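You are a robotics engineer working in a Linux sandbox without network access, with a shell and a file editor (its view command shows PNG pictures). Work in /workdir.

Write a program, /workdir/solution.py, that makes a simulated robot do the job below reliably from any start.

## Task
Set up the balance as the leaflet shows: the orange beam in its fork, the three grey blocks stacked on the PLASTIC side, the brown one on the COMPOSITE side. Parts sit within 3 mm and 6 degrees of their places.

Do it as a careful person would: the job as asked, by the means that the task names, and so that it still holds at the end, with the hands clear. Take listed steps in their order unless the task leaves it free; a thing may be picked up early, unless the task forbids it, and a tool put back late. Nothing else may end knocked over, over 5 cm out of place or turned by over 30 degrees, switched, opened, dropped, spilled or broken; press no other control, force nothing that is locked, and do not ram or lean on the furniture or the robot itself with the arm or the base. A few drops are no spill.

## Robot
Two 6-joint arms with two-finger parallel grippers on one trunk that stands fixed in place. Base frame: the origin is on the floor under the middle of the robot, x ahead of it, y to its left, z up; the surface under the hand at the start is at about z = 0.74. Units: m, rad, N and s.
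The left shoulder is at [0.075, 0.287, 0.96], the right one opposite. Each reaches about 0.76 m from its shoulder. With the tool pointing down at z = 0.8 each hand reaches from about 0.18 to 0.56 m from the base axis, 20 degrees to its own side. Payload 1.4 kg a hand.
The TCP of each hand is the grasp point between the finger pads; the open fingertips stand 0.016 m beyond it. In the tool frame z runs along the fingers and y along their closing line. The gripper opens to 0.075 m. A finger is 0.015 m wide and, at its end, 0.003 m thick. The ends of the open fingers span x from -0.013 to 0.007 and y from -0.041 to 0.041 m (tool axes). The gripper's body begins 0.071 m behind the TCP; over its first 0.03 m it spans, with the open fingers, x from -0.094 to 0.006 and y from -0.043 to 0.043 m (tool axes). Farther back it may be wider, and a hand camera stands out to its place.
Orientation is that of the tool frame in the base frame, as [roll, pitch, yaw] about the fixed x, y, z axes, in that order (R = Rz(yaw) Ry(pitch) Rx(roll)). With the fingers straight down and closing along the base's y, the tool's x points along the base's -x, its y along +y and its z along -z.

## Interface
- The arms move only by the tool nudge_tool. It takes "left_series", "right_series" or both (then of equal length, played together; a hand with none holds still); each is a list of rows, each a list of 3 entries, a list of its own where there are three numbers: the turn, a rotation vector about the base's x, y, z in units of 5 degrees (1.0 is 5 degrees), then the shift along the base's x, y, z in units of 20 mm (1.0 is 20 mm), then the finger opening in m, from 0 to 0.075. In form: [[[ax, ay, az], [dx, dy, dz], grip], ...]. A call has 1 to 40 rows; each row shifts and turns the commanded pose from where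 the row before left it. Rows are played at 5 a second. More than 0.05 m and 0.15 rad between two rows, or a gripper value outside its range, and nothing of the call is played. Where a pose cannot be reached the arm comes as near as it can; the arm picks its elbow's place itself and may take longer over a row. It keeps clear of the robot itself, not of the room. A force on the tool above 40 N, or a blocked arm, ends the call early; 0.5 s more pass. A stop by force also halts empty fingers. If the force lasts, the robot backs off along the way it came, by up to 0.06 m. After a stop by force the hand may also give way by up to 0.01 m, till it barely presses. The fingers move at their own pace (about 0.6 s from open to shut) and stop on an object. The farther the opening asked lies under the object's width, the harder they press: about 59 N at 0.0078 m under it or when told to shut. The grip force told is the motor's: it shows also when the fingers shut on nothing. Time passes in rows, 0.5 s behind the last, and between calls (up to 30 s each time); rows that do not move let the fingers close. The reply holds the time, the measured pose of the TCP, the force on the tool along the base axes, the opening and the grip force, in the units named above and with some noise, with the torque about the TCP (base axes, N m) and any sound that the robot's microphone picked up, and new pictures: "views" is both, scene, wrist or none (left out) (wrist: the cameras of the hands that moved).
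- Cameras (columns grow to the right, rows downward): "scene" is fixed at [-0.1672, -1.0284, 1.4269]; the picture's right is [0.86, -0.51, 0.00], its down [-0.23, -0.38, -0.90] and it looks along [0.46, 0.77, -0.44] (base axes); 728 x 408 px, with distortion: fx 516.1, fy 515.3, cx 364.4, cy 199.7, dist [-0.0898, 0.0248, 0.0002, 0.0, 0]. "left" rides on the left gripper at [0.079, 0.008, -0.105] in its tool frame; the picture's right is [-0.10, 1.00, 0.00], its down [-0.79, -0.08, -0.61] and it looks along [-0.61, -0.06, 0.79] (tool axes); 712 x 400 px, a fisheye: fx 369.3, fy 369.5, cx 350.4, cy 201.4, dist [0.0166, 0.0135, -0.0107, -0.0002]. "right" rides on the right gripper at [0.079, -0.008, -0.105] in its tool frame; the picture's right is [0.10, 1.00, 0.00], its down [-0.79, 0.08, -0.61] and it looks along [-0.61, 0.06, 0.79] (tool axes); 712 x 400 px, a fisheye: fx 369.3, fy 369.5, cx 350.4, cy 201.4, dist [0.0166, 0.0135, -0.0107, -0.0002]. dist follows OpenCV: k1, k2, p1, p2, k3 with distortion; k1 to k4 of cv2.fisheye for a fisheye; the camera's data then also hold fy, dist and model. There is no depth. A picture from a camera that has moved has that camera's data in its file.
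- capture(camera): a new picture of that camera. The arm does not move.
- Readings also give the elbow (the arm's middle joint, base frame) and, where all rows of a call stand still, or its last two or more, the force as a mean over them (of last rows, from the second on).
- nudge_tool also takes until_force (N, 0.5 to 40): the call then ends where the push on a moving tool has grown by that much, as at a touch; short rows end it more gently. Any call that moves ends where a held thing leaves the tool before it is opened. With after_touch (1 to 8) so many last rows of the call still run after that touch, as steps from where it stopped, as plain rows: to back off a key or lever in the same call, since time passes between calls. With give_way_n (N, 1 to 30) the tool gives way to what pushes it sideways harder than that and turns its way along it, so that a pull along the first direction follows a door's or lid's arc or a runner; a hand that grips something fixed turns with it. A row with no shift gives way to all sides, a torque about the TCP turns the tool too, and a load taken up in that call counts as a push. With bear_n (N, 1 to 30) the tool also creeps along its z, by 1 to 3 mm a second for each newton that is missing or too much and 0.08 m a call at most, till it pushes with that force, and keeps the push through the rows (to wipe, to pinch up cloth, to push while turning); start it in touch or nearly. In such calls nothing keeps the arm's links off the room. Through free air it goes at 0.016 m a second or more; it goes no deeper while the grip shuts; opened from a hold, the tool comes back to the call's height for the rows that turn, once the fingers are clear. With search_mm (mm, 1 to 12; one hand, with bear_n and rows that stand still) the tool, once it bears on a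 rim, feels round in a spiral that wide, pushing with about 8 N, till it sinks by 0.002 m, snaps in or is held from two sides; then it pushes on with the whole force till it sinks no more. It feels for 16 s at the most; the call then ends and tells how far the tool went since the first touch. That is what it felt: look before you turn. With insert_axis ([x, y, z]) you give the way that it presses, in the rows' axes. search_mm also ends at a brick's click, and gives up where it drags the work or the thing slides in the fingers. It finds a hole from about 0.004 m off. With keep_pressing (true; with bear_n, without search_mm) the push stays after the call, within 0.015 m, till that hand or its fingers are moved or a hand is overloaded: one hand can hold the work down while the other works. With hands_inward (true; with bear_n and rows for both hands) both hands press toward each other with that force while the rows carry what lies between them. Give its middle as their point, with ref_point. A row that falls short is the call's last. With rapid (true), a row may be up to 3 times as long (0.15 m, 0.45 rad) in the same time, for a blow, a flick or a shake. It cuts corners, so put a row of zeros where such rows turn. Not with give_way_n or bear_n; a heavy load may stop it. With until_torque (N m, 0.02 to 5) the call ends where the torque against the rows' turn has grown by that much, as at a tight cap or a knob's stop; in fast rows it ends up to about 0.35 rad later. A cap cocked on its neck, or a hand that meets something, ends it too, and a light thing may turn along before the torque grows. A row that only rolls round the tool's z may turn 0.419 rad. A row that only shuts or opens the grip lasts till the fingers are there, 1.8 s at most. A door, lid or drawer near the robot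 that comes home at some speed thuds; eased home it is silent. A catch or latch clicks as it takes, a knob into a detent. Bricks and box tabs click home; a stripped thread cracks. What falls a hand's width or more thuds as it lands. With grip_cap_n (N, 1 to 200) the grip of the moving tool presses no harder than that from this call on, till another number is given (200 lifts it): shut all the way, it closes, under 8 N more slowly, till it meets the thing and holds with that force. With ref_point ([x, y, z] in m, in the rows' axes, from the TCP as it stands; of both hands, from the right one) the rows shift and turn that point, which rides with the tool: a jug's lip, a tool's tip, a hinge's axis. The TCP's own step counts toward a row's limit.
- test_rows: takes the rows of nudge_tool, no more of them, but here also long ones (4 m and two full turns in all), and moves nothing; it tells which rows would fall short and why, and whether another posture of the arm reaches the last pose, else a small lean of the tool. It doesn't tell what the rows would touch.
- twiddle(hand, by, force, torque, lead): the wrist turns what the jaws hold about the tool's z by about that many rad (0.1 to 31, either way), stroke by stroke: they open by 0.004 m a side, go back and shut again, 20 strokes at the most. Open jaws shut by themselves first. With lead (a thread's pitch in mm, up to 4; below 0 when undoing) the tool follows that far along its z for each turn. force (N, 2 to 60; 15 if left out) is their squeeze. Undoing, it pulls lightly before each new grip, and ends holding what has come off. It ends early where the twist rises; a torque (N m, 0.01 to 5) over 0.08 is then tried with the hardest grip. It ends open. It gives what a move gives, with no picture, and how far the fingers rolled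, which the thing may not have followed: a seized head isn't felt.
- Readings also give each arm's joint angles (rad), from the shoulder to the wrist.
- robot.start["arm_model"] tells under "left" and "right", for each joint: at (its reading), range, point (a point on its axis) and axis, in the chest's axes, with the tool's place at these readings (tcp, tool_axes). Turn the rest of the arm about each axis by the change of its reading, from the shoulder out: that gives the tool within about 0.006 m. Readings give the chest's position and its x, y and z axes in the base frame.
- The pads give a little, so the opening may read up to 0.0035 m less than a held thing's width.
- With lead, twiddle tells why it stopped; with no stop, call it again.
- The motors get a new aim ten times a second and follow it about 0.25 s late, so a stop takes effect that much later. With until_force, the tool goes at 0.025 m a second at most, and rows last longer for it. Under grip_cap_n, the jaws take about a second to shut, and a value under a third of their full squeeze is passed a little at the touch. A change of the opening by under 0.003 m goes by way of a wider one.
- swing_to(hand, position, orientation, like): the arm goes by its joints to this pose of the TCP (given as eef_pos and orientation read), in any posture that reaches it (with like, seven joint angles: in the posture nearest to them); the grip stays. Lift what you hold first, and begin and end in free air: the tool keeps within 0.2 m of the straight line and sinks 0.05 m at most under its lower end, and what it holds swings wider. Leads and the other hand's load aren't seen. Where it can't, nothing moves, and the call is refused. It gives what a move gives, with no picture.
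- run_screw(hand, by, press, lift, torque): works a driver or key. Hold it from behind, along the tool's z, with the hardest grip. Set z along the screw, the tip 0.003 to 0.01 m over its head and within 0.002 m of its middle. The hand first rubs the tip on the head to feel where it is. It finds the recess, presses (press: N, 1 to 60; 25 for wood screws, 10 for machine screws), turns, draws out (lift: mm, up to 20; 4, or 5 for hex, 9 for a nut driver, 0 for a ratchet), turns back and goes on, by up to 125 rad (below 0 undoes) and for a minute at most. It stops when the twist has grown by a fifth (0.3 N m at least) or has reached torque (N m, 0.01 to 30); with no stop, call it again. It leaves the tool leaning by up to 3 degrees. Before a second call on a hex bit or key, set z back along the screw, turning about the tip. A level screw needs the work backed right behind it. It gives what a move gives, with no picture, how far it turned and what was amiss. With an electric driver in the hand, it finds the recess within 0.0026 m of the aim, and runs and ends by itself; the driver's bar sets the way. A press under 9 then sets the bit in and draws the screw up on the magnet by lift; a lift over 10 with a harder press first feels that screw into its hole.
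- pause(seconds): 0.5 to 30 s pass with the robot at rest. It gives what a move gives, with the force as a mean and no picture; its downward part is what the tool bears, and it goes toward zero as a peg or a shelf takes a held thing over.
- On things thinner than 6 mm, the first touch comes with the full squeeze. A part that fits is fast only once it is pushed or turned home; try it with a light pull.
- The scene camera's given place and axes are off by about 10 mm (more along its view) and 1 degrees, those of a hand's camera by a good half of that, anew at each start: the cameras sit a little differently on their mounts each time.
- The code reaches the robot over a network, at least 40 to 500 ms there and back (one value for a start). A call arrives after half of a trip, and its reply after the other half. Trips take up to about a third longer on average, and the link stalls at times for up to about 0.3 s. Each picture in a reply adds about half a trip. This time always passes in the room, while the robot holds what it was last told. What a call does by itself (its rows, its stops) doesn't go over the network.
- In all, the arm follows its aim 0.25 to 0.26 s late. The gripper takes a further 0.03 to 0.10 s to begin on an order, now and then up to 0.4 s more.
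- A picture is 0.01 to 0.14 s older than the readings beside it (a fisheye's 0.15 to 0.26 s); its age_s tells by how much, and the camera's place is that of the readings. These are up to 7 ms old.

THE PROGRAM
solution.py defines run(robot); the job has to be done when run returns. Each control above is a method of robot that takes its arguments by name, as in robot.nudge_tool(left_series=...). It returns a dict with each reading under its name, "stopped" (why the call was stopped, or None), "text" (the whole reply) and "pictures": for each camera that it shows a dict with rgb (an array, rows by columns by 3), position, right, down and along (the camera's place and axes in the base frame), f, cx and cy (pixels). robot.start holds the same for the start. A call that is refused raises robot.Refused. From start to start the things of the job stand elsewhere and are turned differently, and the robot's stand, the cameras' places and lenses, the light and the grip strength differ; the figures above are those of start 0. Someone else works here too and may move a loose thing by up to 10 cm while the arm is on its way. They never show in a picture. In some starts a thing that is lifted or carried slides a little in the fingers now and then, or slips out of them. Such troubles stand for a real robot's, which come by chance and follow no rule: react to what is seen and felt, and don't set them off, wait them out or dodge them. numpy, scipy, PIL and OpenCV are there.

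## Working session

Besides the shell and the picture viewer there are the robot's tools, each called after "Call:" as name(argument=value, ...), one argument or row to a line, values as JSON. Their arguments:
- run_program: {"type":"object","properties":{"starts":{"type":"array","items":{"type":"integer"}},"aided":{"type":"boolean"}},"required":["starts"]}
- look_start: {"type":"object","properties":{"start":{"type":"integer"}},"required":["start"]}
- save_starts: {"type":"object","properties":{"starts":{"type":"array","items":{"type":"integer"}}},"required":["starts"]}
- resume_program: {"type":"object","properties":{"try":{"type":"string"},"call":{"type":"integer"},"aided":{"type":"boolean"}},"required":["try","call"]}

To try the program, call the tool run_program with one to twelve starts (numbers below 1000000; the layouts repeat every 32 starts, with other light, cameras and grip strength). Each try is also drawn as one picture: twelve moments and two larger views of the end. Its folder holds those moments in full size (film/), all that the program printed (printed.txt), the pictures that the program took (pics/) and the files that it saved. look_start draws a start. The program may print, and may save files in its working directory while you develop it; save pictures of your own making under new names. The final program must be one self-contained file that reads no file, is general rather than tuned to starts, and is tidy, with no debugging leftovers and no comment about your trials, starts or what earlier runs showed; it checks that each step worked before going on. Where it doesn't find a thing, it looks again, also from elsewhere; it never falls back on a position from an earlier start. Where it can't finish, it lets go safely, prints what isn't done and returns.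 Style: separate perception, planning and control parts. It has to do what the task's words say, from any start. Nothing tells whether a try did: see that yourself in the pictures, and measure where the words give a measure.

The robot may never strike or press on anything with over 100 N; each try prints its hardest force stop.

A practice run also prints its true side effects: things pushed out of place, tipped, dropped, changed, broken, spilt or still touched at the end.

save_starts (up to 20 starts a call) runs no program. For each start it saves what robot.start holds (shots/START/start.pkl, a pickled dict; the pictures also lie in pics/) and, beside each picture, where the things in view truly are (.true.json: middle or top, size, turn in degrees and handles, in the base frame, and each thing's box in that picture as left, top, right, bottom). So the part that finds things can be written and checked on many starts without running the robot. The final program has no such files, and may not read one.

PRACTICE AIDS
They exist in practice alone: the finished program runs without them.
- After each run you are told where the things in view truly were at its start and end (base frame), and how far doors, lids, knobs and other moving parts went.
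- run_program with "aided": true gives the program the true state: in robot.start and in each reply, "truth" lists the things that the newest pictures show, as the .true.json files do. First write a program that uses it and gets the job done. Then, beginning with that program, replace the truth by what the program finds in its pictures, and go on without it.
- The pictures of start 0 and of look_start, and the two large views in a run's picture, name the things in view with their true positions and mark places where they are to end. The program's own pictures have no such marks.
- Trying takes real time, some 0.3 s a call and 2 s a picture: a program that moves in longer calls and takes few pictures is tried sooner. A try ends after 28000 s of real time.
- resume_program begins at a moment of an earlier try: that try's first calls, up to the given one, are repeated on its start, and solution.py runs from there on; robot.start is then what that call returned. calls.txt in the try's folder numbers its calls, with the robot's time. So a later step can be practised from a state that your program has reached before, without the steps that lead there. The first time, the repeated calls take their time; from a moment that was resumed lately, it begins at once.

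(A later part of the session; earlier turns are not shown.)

```bash
cd /workdir && cat src/d_search.py src/e_arm.py
```

```text
# ======================================================================================================================
# Perception: searching a picture for things that lie on the table
# ======================================================================================================================

def patch(xs, ys):
    """Points (m) that fill a rectangle or a line given in mm."""
    xs, ys = (np.linspace(a, b, int(abs(b - a)) + 1) for a, b in (xs, ys))
    return np.stack(np.meshgrid(xs, ys), -1).reshape(-1, 2) * MM


def mirrored(*patches):
    return np.vstack([points * (x, y) for points in patches for x in (1, -1) for y in (1, -1)])


# What each thing shows when seen from above: (cue, height over the table in mm, points, weight).
MARKS = {
    BLOCK: [("edge along x", 20, mirrored(patch((0, 40), (22.5, 22.5))), 0.5),
            ("edge along y", 20, mirrored(patch((45, 45), (0, 18))), 0.5),
            ("edge", 20, mirrored(patch((0, 36), (0, 14))), -0.7)],
    BEAM: [("orange", 8, mirrored(patch((102, 148), (0, 45))), 0.7),
           ("orange", 76, mirrored(patch((0, 80), (0, 4))), 0.3),
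           ("orange", 8, mirrored(patch((160, 170), (0, 60)), patch((100, 160), (58, 68))), -0.4)],
    STAND: [("navy", 10, mirrored(patch((0, 155), (0, 50))), 1.0),
            ("navy", 10, mirrored(patch((0, 190), (65, 85)), patch((170, 190), (0, 65))), -0.7)],
    LEAFLET: [("edge along x", 0, patch((-205, 205), (0, 0)), 0.4)]
    + [("edge along y", height, np.vstack([patch((x, x), (0.58 * height - 5, 0.58 * height + 5)) for x in (-210, 210)]), 0.15)
       for height in (15, 45, 75, 105)],
}


class TopView:
    """The picture as it would lie on level planes over the table, without what the known bodies hide."""

    CELL = 2.5 * MM
    XS, YS = np.arange(0.15, 0.98, CELL), np.arange(-0.8, 0.85, CELL)

    def __init__(self, view, bodies):
        self.view = view
        self.free = np.ones(view.rgb.shape[:2], np.float32)
        for body in bodies:
            for solid in body.shape.solids:
                dense = np.vstack([np.linspace(solid.corners[i], solid.corners[j], 6) for i, j, _, _ in solid.edges])
                placed = apply(view.frame_of(body), dense)
                if (placed[:, 2] > 0).any():
                    hull = cv2.convexHull(view.project(placed[placed[:, 2] > 0]).astype(np.int32))
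                    cv2.fillConvexPoly(self.free, hull, 0)
        self.free = cv2.erode(self.free, np.ones((7, 7)))
        self.layer = functools.cache(self._layer)

    def _layer(self, height):
        grid = np.stack(np.meshgrid(self.XS, self.YS, [TABLE + height * MM], indexing="ij"), -1)[:, :, 0]
        pixels = self.view.project(apply(inverse(self.view.camera.pose), grid)).astype(np.float32)
        valid = cv2.erode(cv2.remap(self.free, pixels, None, cv2.INTER_NEAREST), np.ones((3, 3)))
        rgb = self.view.colours(pixels) + 5
        shade = np.log(rgb.mean(2))
        return rgb, valid, [cv2.Sobel(shade, -1, 1 - axis, axis, scale=1 / 8) for axis in (1, 0)]

    def bare_table(self):
        """The points of the table's plane that show its colour."""
        rgb, valid, _ = self.layer(0)
        shade = np.log(rgb / NEUTRAL)
        i, j = np.nonzero((valid > 0) & (np.abs(shade).max(2) < 0.35) & (np.ptp(shade, axis=2) < 0.13))
        return np.c_[self.XS[i], self.YS[j], np.full(len(i), TABLE)]

    def cue(self, name, height, yaw):
        rgb, valid, (slope_x, slope_y) = self.layer(height)
        red, green, blue = np.moveaxis(rgb, 2, 0)
        if name == "orange":
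            return valid * np.clip(((red - green) / (red + green) - 0.2) / 0.1, -0.3, 1)
        if name == "navy":
            return valid * np.clip(np.minimum(blue / red - 1.1, 0.6 - green / NEUTRAL) / 0.12, -0.3, 1)
        if name == "edge":
            return valid * np.clip(np.hypot(slope_x, slope_y) / 0.03 - 0.3, 0, 1)
        across = yaw + (np.pi / 2 if name == "edge along x" else 0)
        slope = np.abs(slope_x * np.float32(np.cos(across)) + slope_y * np.float32(np.sin(across)))
        return valid * cv2.dilate(np.clip((slope - 0.5 * np.hypot(slope_x, slope_y)) / 0.012, 0, 1), np.ones((2, 2)))

    def candidates(self, shape, yaws, count, least=0.35):
        """The poses on the table at which the shape's marks fit best."""
        scores = []
        for yaw in yaws:
            score = 0
            for name, height, points, weight in MARKS[shape]:
                cells = np.round(points @ turn((0, 0, yaw))[:2, :2].T / self.CELL).astype(int)
                half = np.abs(cells).max()
                kernel = np.zeros((2 * half + 1, 2 * half + 1), np.float32)
                np.add.at(kernel, tuple((cells + half).T), weight / len(points))
                score = score + cv2.filter2D(self.cue(name, height, yaw), -1, kernel, borderType=cv2.BORDER_CONSTANT)
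            scores.append(score)
        best, found = np.max(scores, 0), []
        while len(found) < count and best.max() > least:
            i, j = np.unravel_index(best.argmax(), best.shape)
            found.append(shape.on_table(self.XS[i], self.YS[j], yaws[np.argmax([score[i, j] for score in scores])]))
            cv2.circle(best, (int(j), int(i)), 6, -1, -1)
        return found


def block_colour(view, block, bodies):
    """"grey" or "brown" by the block's upper face, None where that is not plainly one of them."""
    points = np.insert(mirrored(patch((0, 36), (0, 15)))[::23], 2, block.shape.high[2], 1)
    points = points[view.unhidden(block, points, bodies)]
    if len(points) < 20:
        return None
    colours = view.colours(view.project(apply(view.frame_of(block), points))[None])[0]
    red, green, blue = np.median(colours, 0)
    if np.percentile(np.abs(colours[:, 1] - green), 90) > 0.12 * green or green < 0.25 * NEUTRAL:
        return None
    warmth = (red - blue) / (red + blue)
    return "grey" if abs(warmth) < 0.1 else "brown" if 0.17 < warmth < 0.45 else None


# ======================================================================================================================
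# Kinematics: where the joints put the tool, and where it truly is
# ======================================================================================================================

JOINTS = [0, 1, 3, 4, 5, 6]  # the entries of a reading that belong to real joints


class Arm:
    """The kinematics of one arm. Its methods take many postures or poses at once."""

    def __init__(self, start, side):
        model = start["arm_model"][side]
        chest = pose(start["chest position"], np.array(start["chest axes"]).T)
        self.rest, self.range = np.array(model["at"])[JOINTS], np.array(model["range"])[JOINTS]
        self.points = apply(chest, np.array(model["point"])[JOINTS])
        self.axes = unit(np.array(model["axis"])[JOINTS] @ chest[:3, :3].T)
        self.tool = chest @ pose(model["tcp"], Rotation.from_matrix(np.array(model["tool_axes"]).T).as_matrix())
        wrist = self.points[5] + self.axes[5] * (self.axes[5] @ (self.points[4] - self.points[5]))
        self.wrist = apply(inverse(self.tool), wrist)[0]
        links = np.diff([*self.points[:4], wrist], axis=0)
        self.links = np.linalg.norm(np.cross(links, self.axes[1]), axis=1)
        self.links[0] = np.hypot(*links[0, :2])
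        self.rest_angles = self._angles(self.tool[None])[0]
        nudged = self._angles(self.chain(self.rest + 0.01 * np.eye(6))[0])
        self.angles_per_joint = np.round(wrapped(nudged - self.rest_angles) / 0.01)

    def chain(self, joints):
        """The tool's poses, and the points and axes of the joints."""
        frames = np.tile(np.eye(4), (len(joints), 1, 1))
        points, axes = [], []
        for point, axis, angle in zip(self.points, self.axes, (joints - self.rest).T):
            points.append(frames[:, :3, :3] @ point + frames[:, :3, 3])
            axes.append(frames[:, :3, :3] @ axis)
            step = np.tile(np.eye(4), (len(joints), 1, 1))
            step[:, :3, :3] = Rotation.from_rotvec(np.outer(angle, axis)).as_matrix()
            step[:, :3, 3] = point - step[:, :3, :3] @ point
            frames = frames @ step
        return frames @ self.tool, np.stack(points, 1), np.stack(axes, 1)

    def _angles(self, tools):
        """The arm's heading, the angles of its three links in their plane, and the tool's swing and roll."""
        wrist = tools[:, :3, :3] @ self.wrist + tools[:, :3, 3] - (*self.points[0, :2], self.points[1, 2])
        outward = unit(wrist * (1, 1, 0))
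        across = np.cross((0, 0, 1), outward)
        fingers = tools[:, :3, 2]
        last = np.angle((fingers * outward).sum(1) + 1j * fingers[:, 2])
        shoulder, upper, fore, short = self.links
        span = (wrist * outward).sum(1) - shoulder + 1j * wrist[:, 2] - short * np.exp(1j * last)
        cosine = (upper ** 2 + np.abs(span) ** 2 - fore ** 2) / (2 * upper * np.abs(span))
        first = np.angle(span) + np.arccos(np.clip(cosine, -1, 1))
        second = np.angle(span - upper * np.exp(1j * first))
        swing = np.arcsin(np.clip((fingers * across).sum(1), -1, 1))
        roll = np.arctan2((tools[:, :3, 0] * across).sum(1), (tools[:, :3, 1] * across).sum(1))
        return np.c_[np.arctan2(outward[:, 1], outward[:, 0]), first, second - first, last - second, swing, roll]

    def solve(self, tools):
        """The joints for the poses; where one is too far away, the arm is stretched toward it."""
        return self.rest + wrapped(self._angles(np.asarray(tools)) - self.rest_angles) @ np.linalg.inv(self.angles_per_joint)

    def room(self, joints):
        """How far (rad) each posture is from a joint's limit or a straight elbow; below zero it is out of reach."""
        bend = -(self.rest_angles + (joints - self.rest) @ self.angles_per_joint)[:, 2]
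        return np.c_[joints - self.range[:, 0], self.range[:, 1] - joints, bend - 0.35].min(1)

    def load(self, joints):
        """The torque (N m) that the arm's own weight puts on each joint."""
        tools, points, axes = self.chain(joints)
        weights = ((1, points[:, 1:3].mean(1), 13), (2, points[:, 2:4].mean(1), 10), (3, points[:, 4], 4),
                   (5, apply(tools, np.array([[-0.04, 0, -0.1]]))[:, 0], 7))
        return sum((np.cross(centres[:, None] - points, (0, 0, -newtons)) * axes).sum(2) * (np.arange(6) <= last_joint)
                   for last_joint, centres, newtons in weights)


class Calibration:
    """What the pictures have taught about the difference between an arm's reading and its tool's true pose."""

    # The likely sizes of the errors: joint offsets, the joints' give under load, the tool's mounting, the arm's place.
    SIZES = np.r_[np.array([3, 2, 2, 2, 2, 2]) * DEG, 0, 0.003, 0.003, 0.01, 0.01, 0.01, twist(3, 1.5), 0.02, 0.02]
    UNEXPLAINED = spread(1.5, 0.35)

    def __init__(self, arm):
        self.arm = arm
        self.errors, self.covariance = np.zeros(len(self.SIZES)), np.diag(self.SIZES ** 2)
        self.remainder = np.zeros(6)  # what the errors left unexplained in the last picture
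        self.begun = False

    def _strayed(self, reading, errors):
        joints = self.arm.solve([reading])
        tools = self.arm.chain(joints + errors[:, :6] + errors[:, 6:12] * self.arm.load(joints))[0]
        return [shifted(stepped(tool, error[12:18]), (*error[18:], 0)) for tool, error in zip(tools, errors)]

    def tool(self, reading):
        return stepped(self._strayed(reading, self.errors[None])[0], self.remainder)

    def joints(self, tools):
        """The joint readings at which the tool truly has these poses."""
        mounting = stepped(stepped(np.eye(4), self.errors[12:18]), self.remainder)
        joints = self.arm.solve(pose((*-self.errors[18:], 0)) @ np.asarray(tools) @ inverse(mounting))
        return joints - self.errors[:6] - self.errors[6:12] * self.arm.load(joints)

    def readings(self, tools):
        return self.arm.chain(self.joints(tools))[0]

    def room(self, tools):
        return self.arm.room(self.joints(tools))

    def _linearised(self, reading):
        tool, *nudged = self._strayed(reading, self.errors + 1e-5 * np.eye(len(self.errors) + 1, len(self.errors), -1))
        slopes = np.array([twist_between(tool, other) for other in nudged]).T / 1e-5
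        return tool, slopes, slopes @ self.covariance @ slopes.T + self.UNEXPLAINED

    def prior(self, reading):
        tool, _, covariance = self._linearised(reading)
        return tool, covariance

    def learn(self, reading, seen, seen_covariance):
        """Takes in the tool's pose as a fit that began with the prior has found it."""
        tool, slopes, covariance = self._linearised(reading)
        gain = self.covariance @ slopes.T @ np.linalg.inv(covariance)
        self.errors = self.errors + gain @ twist_between(tool, seen)
        self.covariance = self.covariance - gain @ (covariance - seen_covariance) @ gain.T
        self.remainder = twist_between(self._strayed(reading, self.errors[None])[0], seen)
        self.begun = True
```

```bash
cd /workdir && cat src/f_scene.py src/g_plan.py
```

```text
# ======================================================================================================================
# Perception: the state of the job, kept up to date from picture to picture
# ======================================================================================================================

SHAPES = {"stand": STAND, "leaflet": LEAFLET, "beam": BEAM, "brown": BLOCK, "grey": BLOCK}
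WANTED = {"stand": 1, "leaflet": 1, "beam": 1, "brown": 1, "grey": 3}
WIDE, NARROW = (16, 10, 6, 4, 3, 2), (3, 2, 2)  # how far (px) edges are sought in the rounds of a fit
SURE, FAIR = 0.78, 0.58                         # shares of matched edge points


def seat(tilt=0.0):
    """The beam's place in the stand's frame; a tilt (degrees) above zero lowers the COMPOSITE tray."""
    return stepped(np.eye(4), twist((0, 0, SEAT_HEIGHT), (0, tilt, 0)))


def tray_place(end, level=0):
    """A block's place in the beam's frame, on the tray at this end (1 or -1) with so many blocks under it."""
    return flat_pose(end * TRAY_ARM * MM, 0, (TRAY_FLOOR + BLOCK_SIZE[2] * (level + 0.5)) * MM, np.pi / 2)


def prior_of(thing):
    """Where the thing should be, given what bears it, and how far off it may well be."""
    if thing.parent is None:
        return thing.shape.on_table(*thing.local[:2, 3], yaw_of(thing.local)), spread((8, 8, 0.1), (0.05, 0.05, 6))
    if thing.parent.shape is STAND:
        return seat(), spread((0.7, 2.5, 0.5), (0.5, 4, 1.9))
    if thing.parent.shape is BEAM:
        return thing.local, spread(3, 3)
    return thing.local, spread(5, 6)


def share_shown(view, thing, bodies):
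    """The share of the thing that the picture should show, 0 if it is too far away to tell much."""
    if distance(view.camera.pose, thing.pose) > (0.6 if thing.shape is BLOCK else 0.85):
        return 0.0
    return view.unhidden(thing, thing.shape.points[::5], bodies).mean()


def best_fit(view, target, bodies, priors, starts):
    """Fits the target from each of these local poses, which stands in for its prior's mean, and keeps the best."""
    before, fits = {body: body.local for body in priors}, []
    for start in starts:
        set_poses({**before, target: start})
        fits.append(Fit(view, [target], bodies, {**priors, target: (start, priors[target][1])}, WIDE))
    best = max(fits, key=lambda fit: fit.merit)
    set_poses(best.poses)
    return best


class Ground:
    """The rectangle of table that is known to be there: under the things found, and as far out as it was seen bare."""

    CELL, MIDDLE = 0.01, 150

    def __init__(self, frame):
        self.frame = frame
        self.bare = np.zeros((2 * self.MIDDLE, 2 * self.MIDDLE), bool)
        self.box = np.full((2, 2), self.MIDDLE)

    @property
    def bounds(self):
        """The low and the high corner, in the ground's frame."""
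        return (self.box - self.MIDDLE) * self.CELL

    def _cells(self, points):
        return np.round(apply(inverse(self.frame), points)[:, :2] / self.CELL).astype(int) + self.MIDDLE

    def add_thing(self, thing):
        cells = np.vstack([self.box, self._cells(apply(thing.pose, thing.shape.corners))])
        self.box = np.array([cells.min(0), cells.max(0)])

    def add_bare(self, points):
        self.bare[tuple(self._cells(points).T)] = True
        for axis, (end, way) in itertools.product((0, 1), enumerate((-1, 1))):
            strips = np.moveaxis(self.bare, axis, 0)[:, slice(*self.box[:, 1 - axis])].mean(1)
            while strips[self.box[end, axis] + way * np.arange(2, 7)].max() > 0.7:
                self.box[end, axis] += way

    def inset(self, points, widened_to=None):
        """How far the points lie inside the rectangle, which may be widened to reach one more point."""
        corners = self.bounds if widened_to is None else np.vstack([self.bounds, apply(inverse(self.frame), widened_to)[:, :2]])
        flat = apply(inverse(self.frame), points)[..., :2]
        return np.minimum(flat - corners.min(0), corners.max(0) - flat).min(-1)


class Scene:
    """The things found so far. Each one's parent is what bears it: the stand, the beam, a hand, or None for the table."""

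    def __init__(self):
        self.things = []
        self.ground = None

    @property
    def present(self):
        return [thing for thing in self.things if not thing.lost]

    def named(self, name):
        return [thing for thing in self.present if thing.name == name]

    def one(self, name):
        return next(iter(self.named(name)), None)

    def borne_by(self, parent):
        return [thing for thing in self.present if thing.parent is parent]

    def missing(self):
        return [name for name, count in WANTED.items() if len(self.named(name)) < count]

    def observe(self, hand, surveying=False):
        """Takes a picture with this hand's camera; returns the things that it confirms."""
        view = hand.picture()
        if not hand.calibration.begun and not self._find_stand(view, hand):
            return []
        seen = self._track(view, hand)
        stand = self.one("stand")
        if stand not in seen and share_shown(view, stand, self.present + [hand.tool]) > 0.6 and self._find_stand(view, hand):
            seen = self._track(view, hand)
        seen += self._discover(view, hand)
        if surveying:
            self.ground.add_bare(TopView(view, self.present + [hand.tool]).bare_table())
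        return seen

    def _add(self, thing):
        """Takes in a thing that was found on the table, in place of a lost one of its kind."""
        lost = [other for other in self.things if other.lost and other.name == thing.name]
        if lost:
            self.things.remove(min(lost, key=lambda other: distance(other.pose, thing.pose)))
        self.things.append(thing)
        self.ground = self.ground or Ground(thing.pose)
        self.ground.add_thing(thing)

    def _find_stand(self, view, hand):
        """Searches for the stand, by which the hands' true poses are told."""
        for place in TopView(view, [hand.tool]).candidates(STAND, np.arange(0, 180, 10) * DEG, 1, 0.15):
            found, known, unfitted = Body(STAND, place, name="stand"), self.one("stand"), hand.tool.local
            priors = {hand.tool: hand.calibration.prior(hand.reading), found: (place, spread((30, 30, 0.1), (0.05, 0.05, 10)))}
            starts = [stepped(place, twist((x, 0, 0), (0, 0, yaw))) for x in (0, -25, 25) for yaw in (0, 180)]
            fit = best_fit(view, found, [found, hand.tool], priors, starts)
            if fit.match[found] < 0.85 or fit.seen[found] < 350:
                hand.tool.local = unfitted
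                return False
            if known is None:
                self._add(found)
            elif hand.calibration.begun and distance(known.pose, found.pose) > 0.02:
                known.local = found.local
            else:
                hand.tool.local = known.pose @ inverse(found.pose) @ hand.tool.local
            return True
        return False

    def _track(self, view, hand):
        """Refits the things in view and the hand's pose, and marks the loose things that are plainly gone."""
        bodies = self.present + [hand.tool]
        before = {body: body.local for body in bodies}
        priors = {thing: prior_of(thing) for thing in self.present if thing.shape not in (STAND, LEAFLET)}
        priors[hand.tool] = hand.calibration.prior(hand.reading)
        targets = [thing for thing in self.present if thing.shape is not LEAFLET and share_shown(view, thing, bodies) > 0.15]

        def fit_together(reaches):
            free = {body: prior for body, prior in priors.items() if body in targets or body is hand.tool}
            return Fit(view, targets, bodies, free, reaches)

        matches = fit_together(WIDE).match
        for thing in sorted(targets, key=lambda thing: len(thing.lineage)):
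            if matches[thing] < SURE and thing in priors:
                mean, covariance = priors[thing]
                steps = [way * row for row in np.sqrt(covariance) if row.max() > 2 * MM for way in (1, -1)]
                starts = [thing.local] + [stepped(mean, step) for step in steps]
                matches[thing] = best_fit(view, thing, bodies, {thing: priors[thing]}, starts).match[thing]
            if matches[thing] < FAIR:
                thing.local = before[thing]
                targets.remove(thing)
                thing.lost = thing in priors and thing.parent is None and share_shown(view, thing, bodies) > 0.6
        if all(hand.tool in thing.lineage for thing in targets):
            hand.tool.local = before[hand.tool]
            return targets
        covariance = fit_together(NARROW).covariance[hand.tool]
        hand.calibration.learn(hand.reading, hand.tool.local, covariance)
        return targets

    def _discover(self, view, hand):
        """Searches the table for the things that are missing."""
        found = []
        for shape, yaws, count in ((LEAFLET, np.arange(-110, -69, 4), 6), (BEAM, np.arange(0, 180, 6), 2),
                                   (BLOCK, np.arange(0, 180, 6), 10)):
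            names = [name for name in self.missing() if SHAPES[name] is shape]
            if not names:
                continue
            for place in TopView(view, self.present + [hand.tool]).candidates(shape, yaws * DEG, count):
                thing = Body(shape, place)
                bodies = self.present + [hand.tool, thing]
                fit = Fit(view, [thing], bodies, {thing: prior_of(thing)}, WIDE[1:])
                thing.name = block_colour(view, thing, bodies) if shape is BLOCK else names[0]
                if (fit.match[thing] > SURE and share_shown(view, thing, bodies) > 0.55 and thing.name in self.missing()
                        and all(other.shape.clearance(shape, inverse(other.pose) @ thing.pose) > -3 * MM
                                for other in self.present)):
                    self._add(thing)
                    found.append(thing)
        return found


# ======================================================================================================================
# Planning: grasps, places to set things down, and ways between them
# ======================================================================================================================

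# tool: the tool's pose in the thing's frame; back: the way out in that frame; opening: of the fingers on the way in.
Grasp = collections.namedtuple("Grasp", "tool back opening")
Pick = collections.namedtuple("Pick", "hand thing grasp turned")  # turned: the thing's frame for the grasp, in its own


def grasp_from_above(x, z, lean, opening):
    """Closes along the thing's y, with the fingertips at this x and z (mm)."""
    leaning = tool_pose((0, 0, 0), 0, lean * DEG)
    tool = shifted(leaning, np.array([x, 0, z]) * MM - leaning[:3, :3] @ FINGERTIP)
    return Grasp(tool, np.array([-15, 0, 42]) * MM, opening * MM)


def grasp_from_beside(end, slant):
    """Closes on the top and the underside of the beam's crossbar, with the camera toward the pin."""
    level = np.array([(-end, 0, 0), (0, 0, end), (0, 1, 0)], float).T
    tool = pose(np.array([end * 40, -4, -0.5]) * MM, turn((0, 0, slant * DEG)) @ level)
    return Grasp(tool, -55 * MM * tool[:3, 2], 44 * MM)


def grasp_on_tray(end, lean):
    """Closes on the long walls of one of the beam's trays."""
    tool, back, opening = grasp_from_above(-33, -69.5, lean, 70)
    across = flat_pose(end * TRAY_ARM * MM, 0, 0, np.pi / 2)
    return Grasp(across @ tool, across[:3, :3] @ back, opening)


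# In the order of preference. Only a block that is held near one end, by leaning fingers, gets past the beam's leg.
GRASPS = {
    BLOCK: [grasp_from_above(x, -1.5, lean, opening) for opening in (70, 57)
            for x, lean in ((-28, 35), (-8, 5), (-5, 20), (-28, 15), (0, 35))],
    BEAM: [grasp_from_above(-58, -9, lean, 44) for lean in (15, 30, 0)]
    + [grasp_from_beside(end, slant) for slant in (0, 15, -15) for end in (-1, 1)]
    + [grasp_from_above(x, -9, lean, 44) for x, lean in ((-70, 35), (-35, 30), (35, 20))]
    + [grasp_on_tray(end, 35) for end in (-1, 1)],
}
WIDTHS = {BLOCK: BLOCK_SIZE, BEAM: (52.9, 9.4, 21)}  # between the fingers, as they close along x, y or z
SKEWS = {BLOCK: (0, 14, -14), BEAM: (0,)}  # degrees; a block turns into line as the fingers close
LIFT = {BLOCK: 0.025, BEAM: 0.035}         # how far a thing goes straight up from its place
HALF_TURN = np.diag([-1.0, -1.0, 1.0, 1.0])


def line(start, end, step=0.01):
    count = int(max(distance(start, end) / step, np.linalg.norm(turn_vector(inverse(start) @ end)) / (4 * step))) + 2
    return np.array([blend(start, end, share) for share in np.linspace(0, 1, count)])


def arc(hand, start, end, level, step=0.012):
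    """Poses from start to end: round the shoulder with the load kept level, or else straight by the joints."""
    centre = np.r_[hand.arm.points[0, :2], 0]

    def polar(tool):
        x, y, z = tool[:3, 3] - centre
        bearing, heading = np.arctan2(y, x), np.arctan2(-tool[1, 0], -tool[0, 0])
        return np.r_[np.hypot(x, y), bearing, z, wrapped(heading - bearing), turn_vector(inverse(tool_pose((0, 0, 0), heading)) @ tool)]

    def cartesian(radius, bearing, z, heading, *tilt):
        return stepped(tool_pose(centre + (radius * np.cos(bearing), radius * np.sin(bearing), z), bearing + heading), (0, 0, 0, *tilt))

    joints = hand.arm.solve([start, end])
    count = int(max(distance(start, end), np.abs(joints[1] - joints[0]).max() / 4) / step) + 2
    if level:
        return np.array([cartesian(*row) for row in np.linspace(polar(start), polar(end), count)])
    return hand.arm.chain(np.linspace(*joints, count))[0]


class Planner:
    WORK_ROOM, WAY_ROOM = 0.1, 0.02      # rad that the joints keep in hand
    WORK_GAP, WAY_GAP = 2 * MM, 22 * MM  # what the hand and its load keep clear by
    HIGH = 0.96                          # above this nothing stands round the table
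    BEFORE_ROBOT = np.array([[0.15, 0, 0]])

    def __init__(self, scene, hands):
        self.scene, self.hands = scene, hands

    def gap(self, shape, poses, skip=None, table=True):
        """The least gap between the shape at these poses and the room, leaving out one thing and what that bears."""
        points = apply(poses, shape.corners).reshape(-1, 3)
        inside = np.maximum(self.scene.ground.inset(points, self.BEFORE_ROBOT), points[:, 2] - self.HIGH)
        gaps = [inside.min(), points[:, 2].min() - TABLE if table else 1.0]
        return min(gaps + [thing.shape.clearance(shape, inverse(thing.pose) @ poses)
                           for thing in self.scene.present if skip not in thing.lineage])

    def hand_gap(self, hand, tools, opening, skip=None):
        """The least gap of the hand at these poses; it also keeps out of the other hand's parking place."""
        fingers = hand_shape(round(opening / MM))
        apart = (hand.sign * apply(tools, np.vstack([fingers.corners, WRIST.corners]))[..., 1]).min() + 0.26
        return min(apart, self.gap(fingers, tools, skip), self.gap(WRIST, tools, skip))

    @staticmethod
    def _work_tools(thing, grasp, places):
        """For each place, the tool's poses: at the grasp, backed out of it, and with the thing lifted."""
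        tools = np.stack([places @ grasp.tool, places @ shifted(grasp.tool, grasp.back), places @ grasp.tool], -3)
        tools[..., 2, 2, 3] += LIFT[thing.shape]
        return tools

    def _room(self, hand, thing, grasp, places):
        tools = self._work_tools(thing, grasp, np.asarray(places))
        return hand.calibration.room(tools.reshape(-1, 4, 4)).reshape(-1, 3).min(1)

    def can_work(self, hand, thing, grasp, place, opening):
        """Whether the hand can take the thing from this place, or leave it there, with its fingers opened so far."""
        if self._room(hand, thing, grasp, [place])[0] < self.WORK_ROOM:
            return False
        at, back, lifted = self._work_tools(thing, grasp, place)
        return self.hand_gap(hand, np.vstack([line(at, back), line(at, lifted)]), opening, thing) > self.WORK_GAP

    def final_place(self, hand, thing, grasp, goal):
        """The goal, either way round, as the hand can reach it with this grasp; else None."""
        opening = release_opening(thing, grasp.tool)
        return next((place for place in (goal, goal @ HALF_TURN)
                     if self.can_work(hand, thing, grasp, raised(place, 3 * MM), opening)), None)

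    def _spots(self, thing):
        """Poses of the thing all over the table."""
        ground = self.scene.ground
        grid = np.stack(np.meshgrid(*(np.arange(*span, 0.02) for span in ground.bounds.T), [0]), -1).reshape(-1, 3)
        spots = np.tile([thing.shape.on_table(0, 0, yaw) for yaw in np.arange(0, 360, 10) * DEG], (len(grid), 1, 1, 1))
        spots[..., :2, 3] = apply(ground.frame, grid)[:, None, :2]
        spots = spots.reshape(-1, 4, 4)
        corners = np.array(list(itertools.product(*zip(thing.shape.low, thing.shape.high))))
        return spots[ground.inset(apply(spots, corners)).min(1) > 0.02]

    def waiting_place(self, hand, thing, grasp, goal):
        """A place on the table where this grasp can leave the thing and from where some hand can take it to the goal."""
        spots = self._spots(thing)
        rooms = self._room(hand, thing, grasp, spots)
        spots, rooms = spots[rooms > self.WORK_ROOM], rooms[rooms > self.WORK_ROOM]
        finals = [(other, last) for other in self.hands for last in GRASPS[thing.shape]
                  if self.final_place(other, thing, last, goal) is not None]
        detours = np.linalg.norm(spots[:, :2, 3] - thing.pose[:2, 3], axis=1)
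        options = [] if finals else [(min(room, 0.3) - detour, spot, None) for room, detour, spot in zip(rooms, detours, spots)]
        for (other, last), turned in itertools.product(finals[:4] if len(spots) else [], (np.eye(4), HALF_TURN)):
            both = np.minimum(rooms, self._room(other, thing, last, spots @ turned))
            options += [(min(both[k], 0.3) - 0.5 * detours[k], spots[k], (other, thing, last, spots[k] @ turned, last.opening))
                        for k in np.flatnonzero(both > self.WORK_ROOM + 0.05)]
        for _, spot, onward in sorted(options, key=lambda option: -option[0])[:4000]:
            if (self.gap(thing.shape, spot[None], thing, table=False) > 0.018
                    and self.can_work(hand, thing, grasp, spot, grasp.opening) and (onward is None or self.can_work(*onward))):
                return spot
        return None

    def picks(self, thing, goal):
        """The ways to take the thing from where it is, best first."""
        for skew, grasp in itertools.product(SKEWS[thing.shape], GRASPS[thing.shape]):
            pivot = pose(grasp.tool[:3, 3])
            picks = [Pick(hand, thing, grasp, half @ pivot @ flat_pose(0, 0, 0, skew * DEG) @ inverse(pivot))
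                     for hand in self.hands if hand.calibration.begun for half in (np.eye(4), HALF_TURN)]

            def ease(pick):
                here, *there = self._room(*pick[:3], [thing.pose @ pick.turned, goal, goal @ HALF_TURN])
                return min(here, max(there)) + 0.1 * here

            yield from (pick for pick in sorted(picks, key=ease, reverse=True)
                        if self.can_work(*pick[:3], thing.pose @ pick.turned, grasp.opening))

    def choose_pick(self, things, goal):
        """A way to take one of the things straight to the goal, or else to a place from where it can go on."""
        picks = [pick for thing in things for pick in self.picks(thing, goal)]
        direct = (pick for pick in picks if self.final_place(*pick[:3], goal) is not None)
        relayed = (pick for pick in picks if self.waiting_place(*pick[:3], goal) is not None)
        return next(itertools.chain(direct, relayed), None)

    def _way_gap(self, hand, tools, opening):
        load = next(iter(self.scene.borne_by(hand.tool)), None)
        gap = self.hand_gap(hand, tools, opening, load)
        if load is None:
            return gap
        carried = tools @ load.local
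        return min(gap, self.gap(load.shape, carried, load), self.scene.ground.inset(carried[:, :3, 3]).min())

    def _above(self, hand, tool, height, retreat, inward):
        """The pose brought up to the height and drawn back, by at least so far and as far as its reach needs."""
        way = hand.arm.points[0] - tool[:3, 3] if inward else tool[:3, 0] * abs(tool[2, 2]) - tool[:3, 2]
        lifted = raised(tool, max(0.0, height - tool[2, 3]))
        poses = [shifted(lifted, unit(way * (1, 1, 0)) * (retreat + more)) for more in (0, 0.03, 0.06, 0.1, 0.15)]
        return next((p for p, room in zip(poses, hand.calibration.room(poses)) if room > 0.06), tool)

    def route(self, hand, goal, opening):
        """Two stretches of poses, up from the tool and across, on a low, free way that ends over the goal; else None."""
        start = hand.tool.pose
        ends = np.array([start, goal])
        end_gaps = [min(self.WAY_GAP, self._way_gap(hand, end[None], opening) - 1 * MM) for end in ends]
        room = min(self.WAY_ROOM, hand.calibration.room(ends).min() - 0.01)
        ways = itertools.product((0, 0.015, 0.03, 0.05, 0.08, 0.12, 0.17, 0.22), (0, 0.04, 0.08, 0.13, 0.18), *[(True, False)] * 2)
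        for rise, retreat, inward, level in sorted(ways, key=lambda way: way[0] + 0.7 * way[1] + 0.08 * (not way[3])):
            first, last = (self._above(hand, end, ends[:, 2, 3].min() + rise, retreat, inward) for end in ends)
            up, across, down = line(start, first), arc(hand, first, last, level), line(last, goal)
            if (hand.calibration.room(np.vstack([up, across, down])).min() > room
                    and all(self._way_gap(hand, tools, opening) > gap
                            for tools, gap in zip((up, down, across), end_gaps + [self.WAY_GAP]))):
                return up, across
        return None


def held_width(thing, tool):
    """How thick the thing is between the fingers of a tool at this pose in its frame."""
    return WIDTHS[thing.shape][np.abs(tool[:3, 1]).argmax()] * MM


def release_opening(thing, tool):
    return held_width(thing, tool) + (10 if thing.shape is BLOCK else 18) * MM
```

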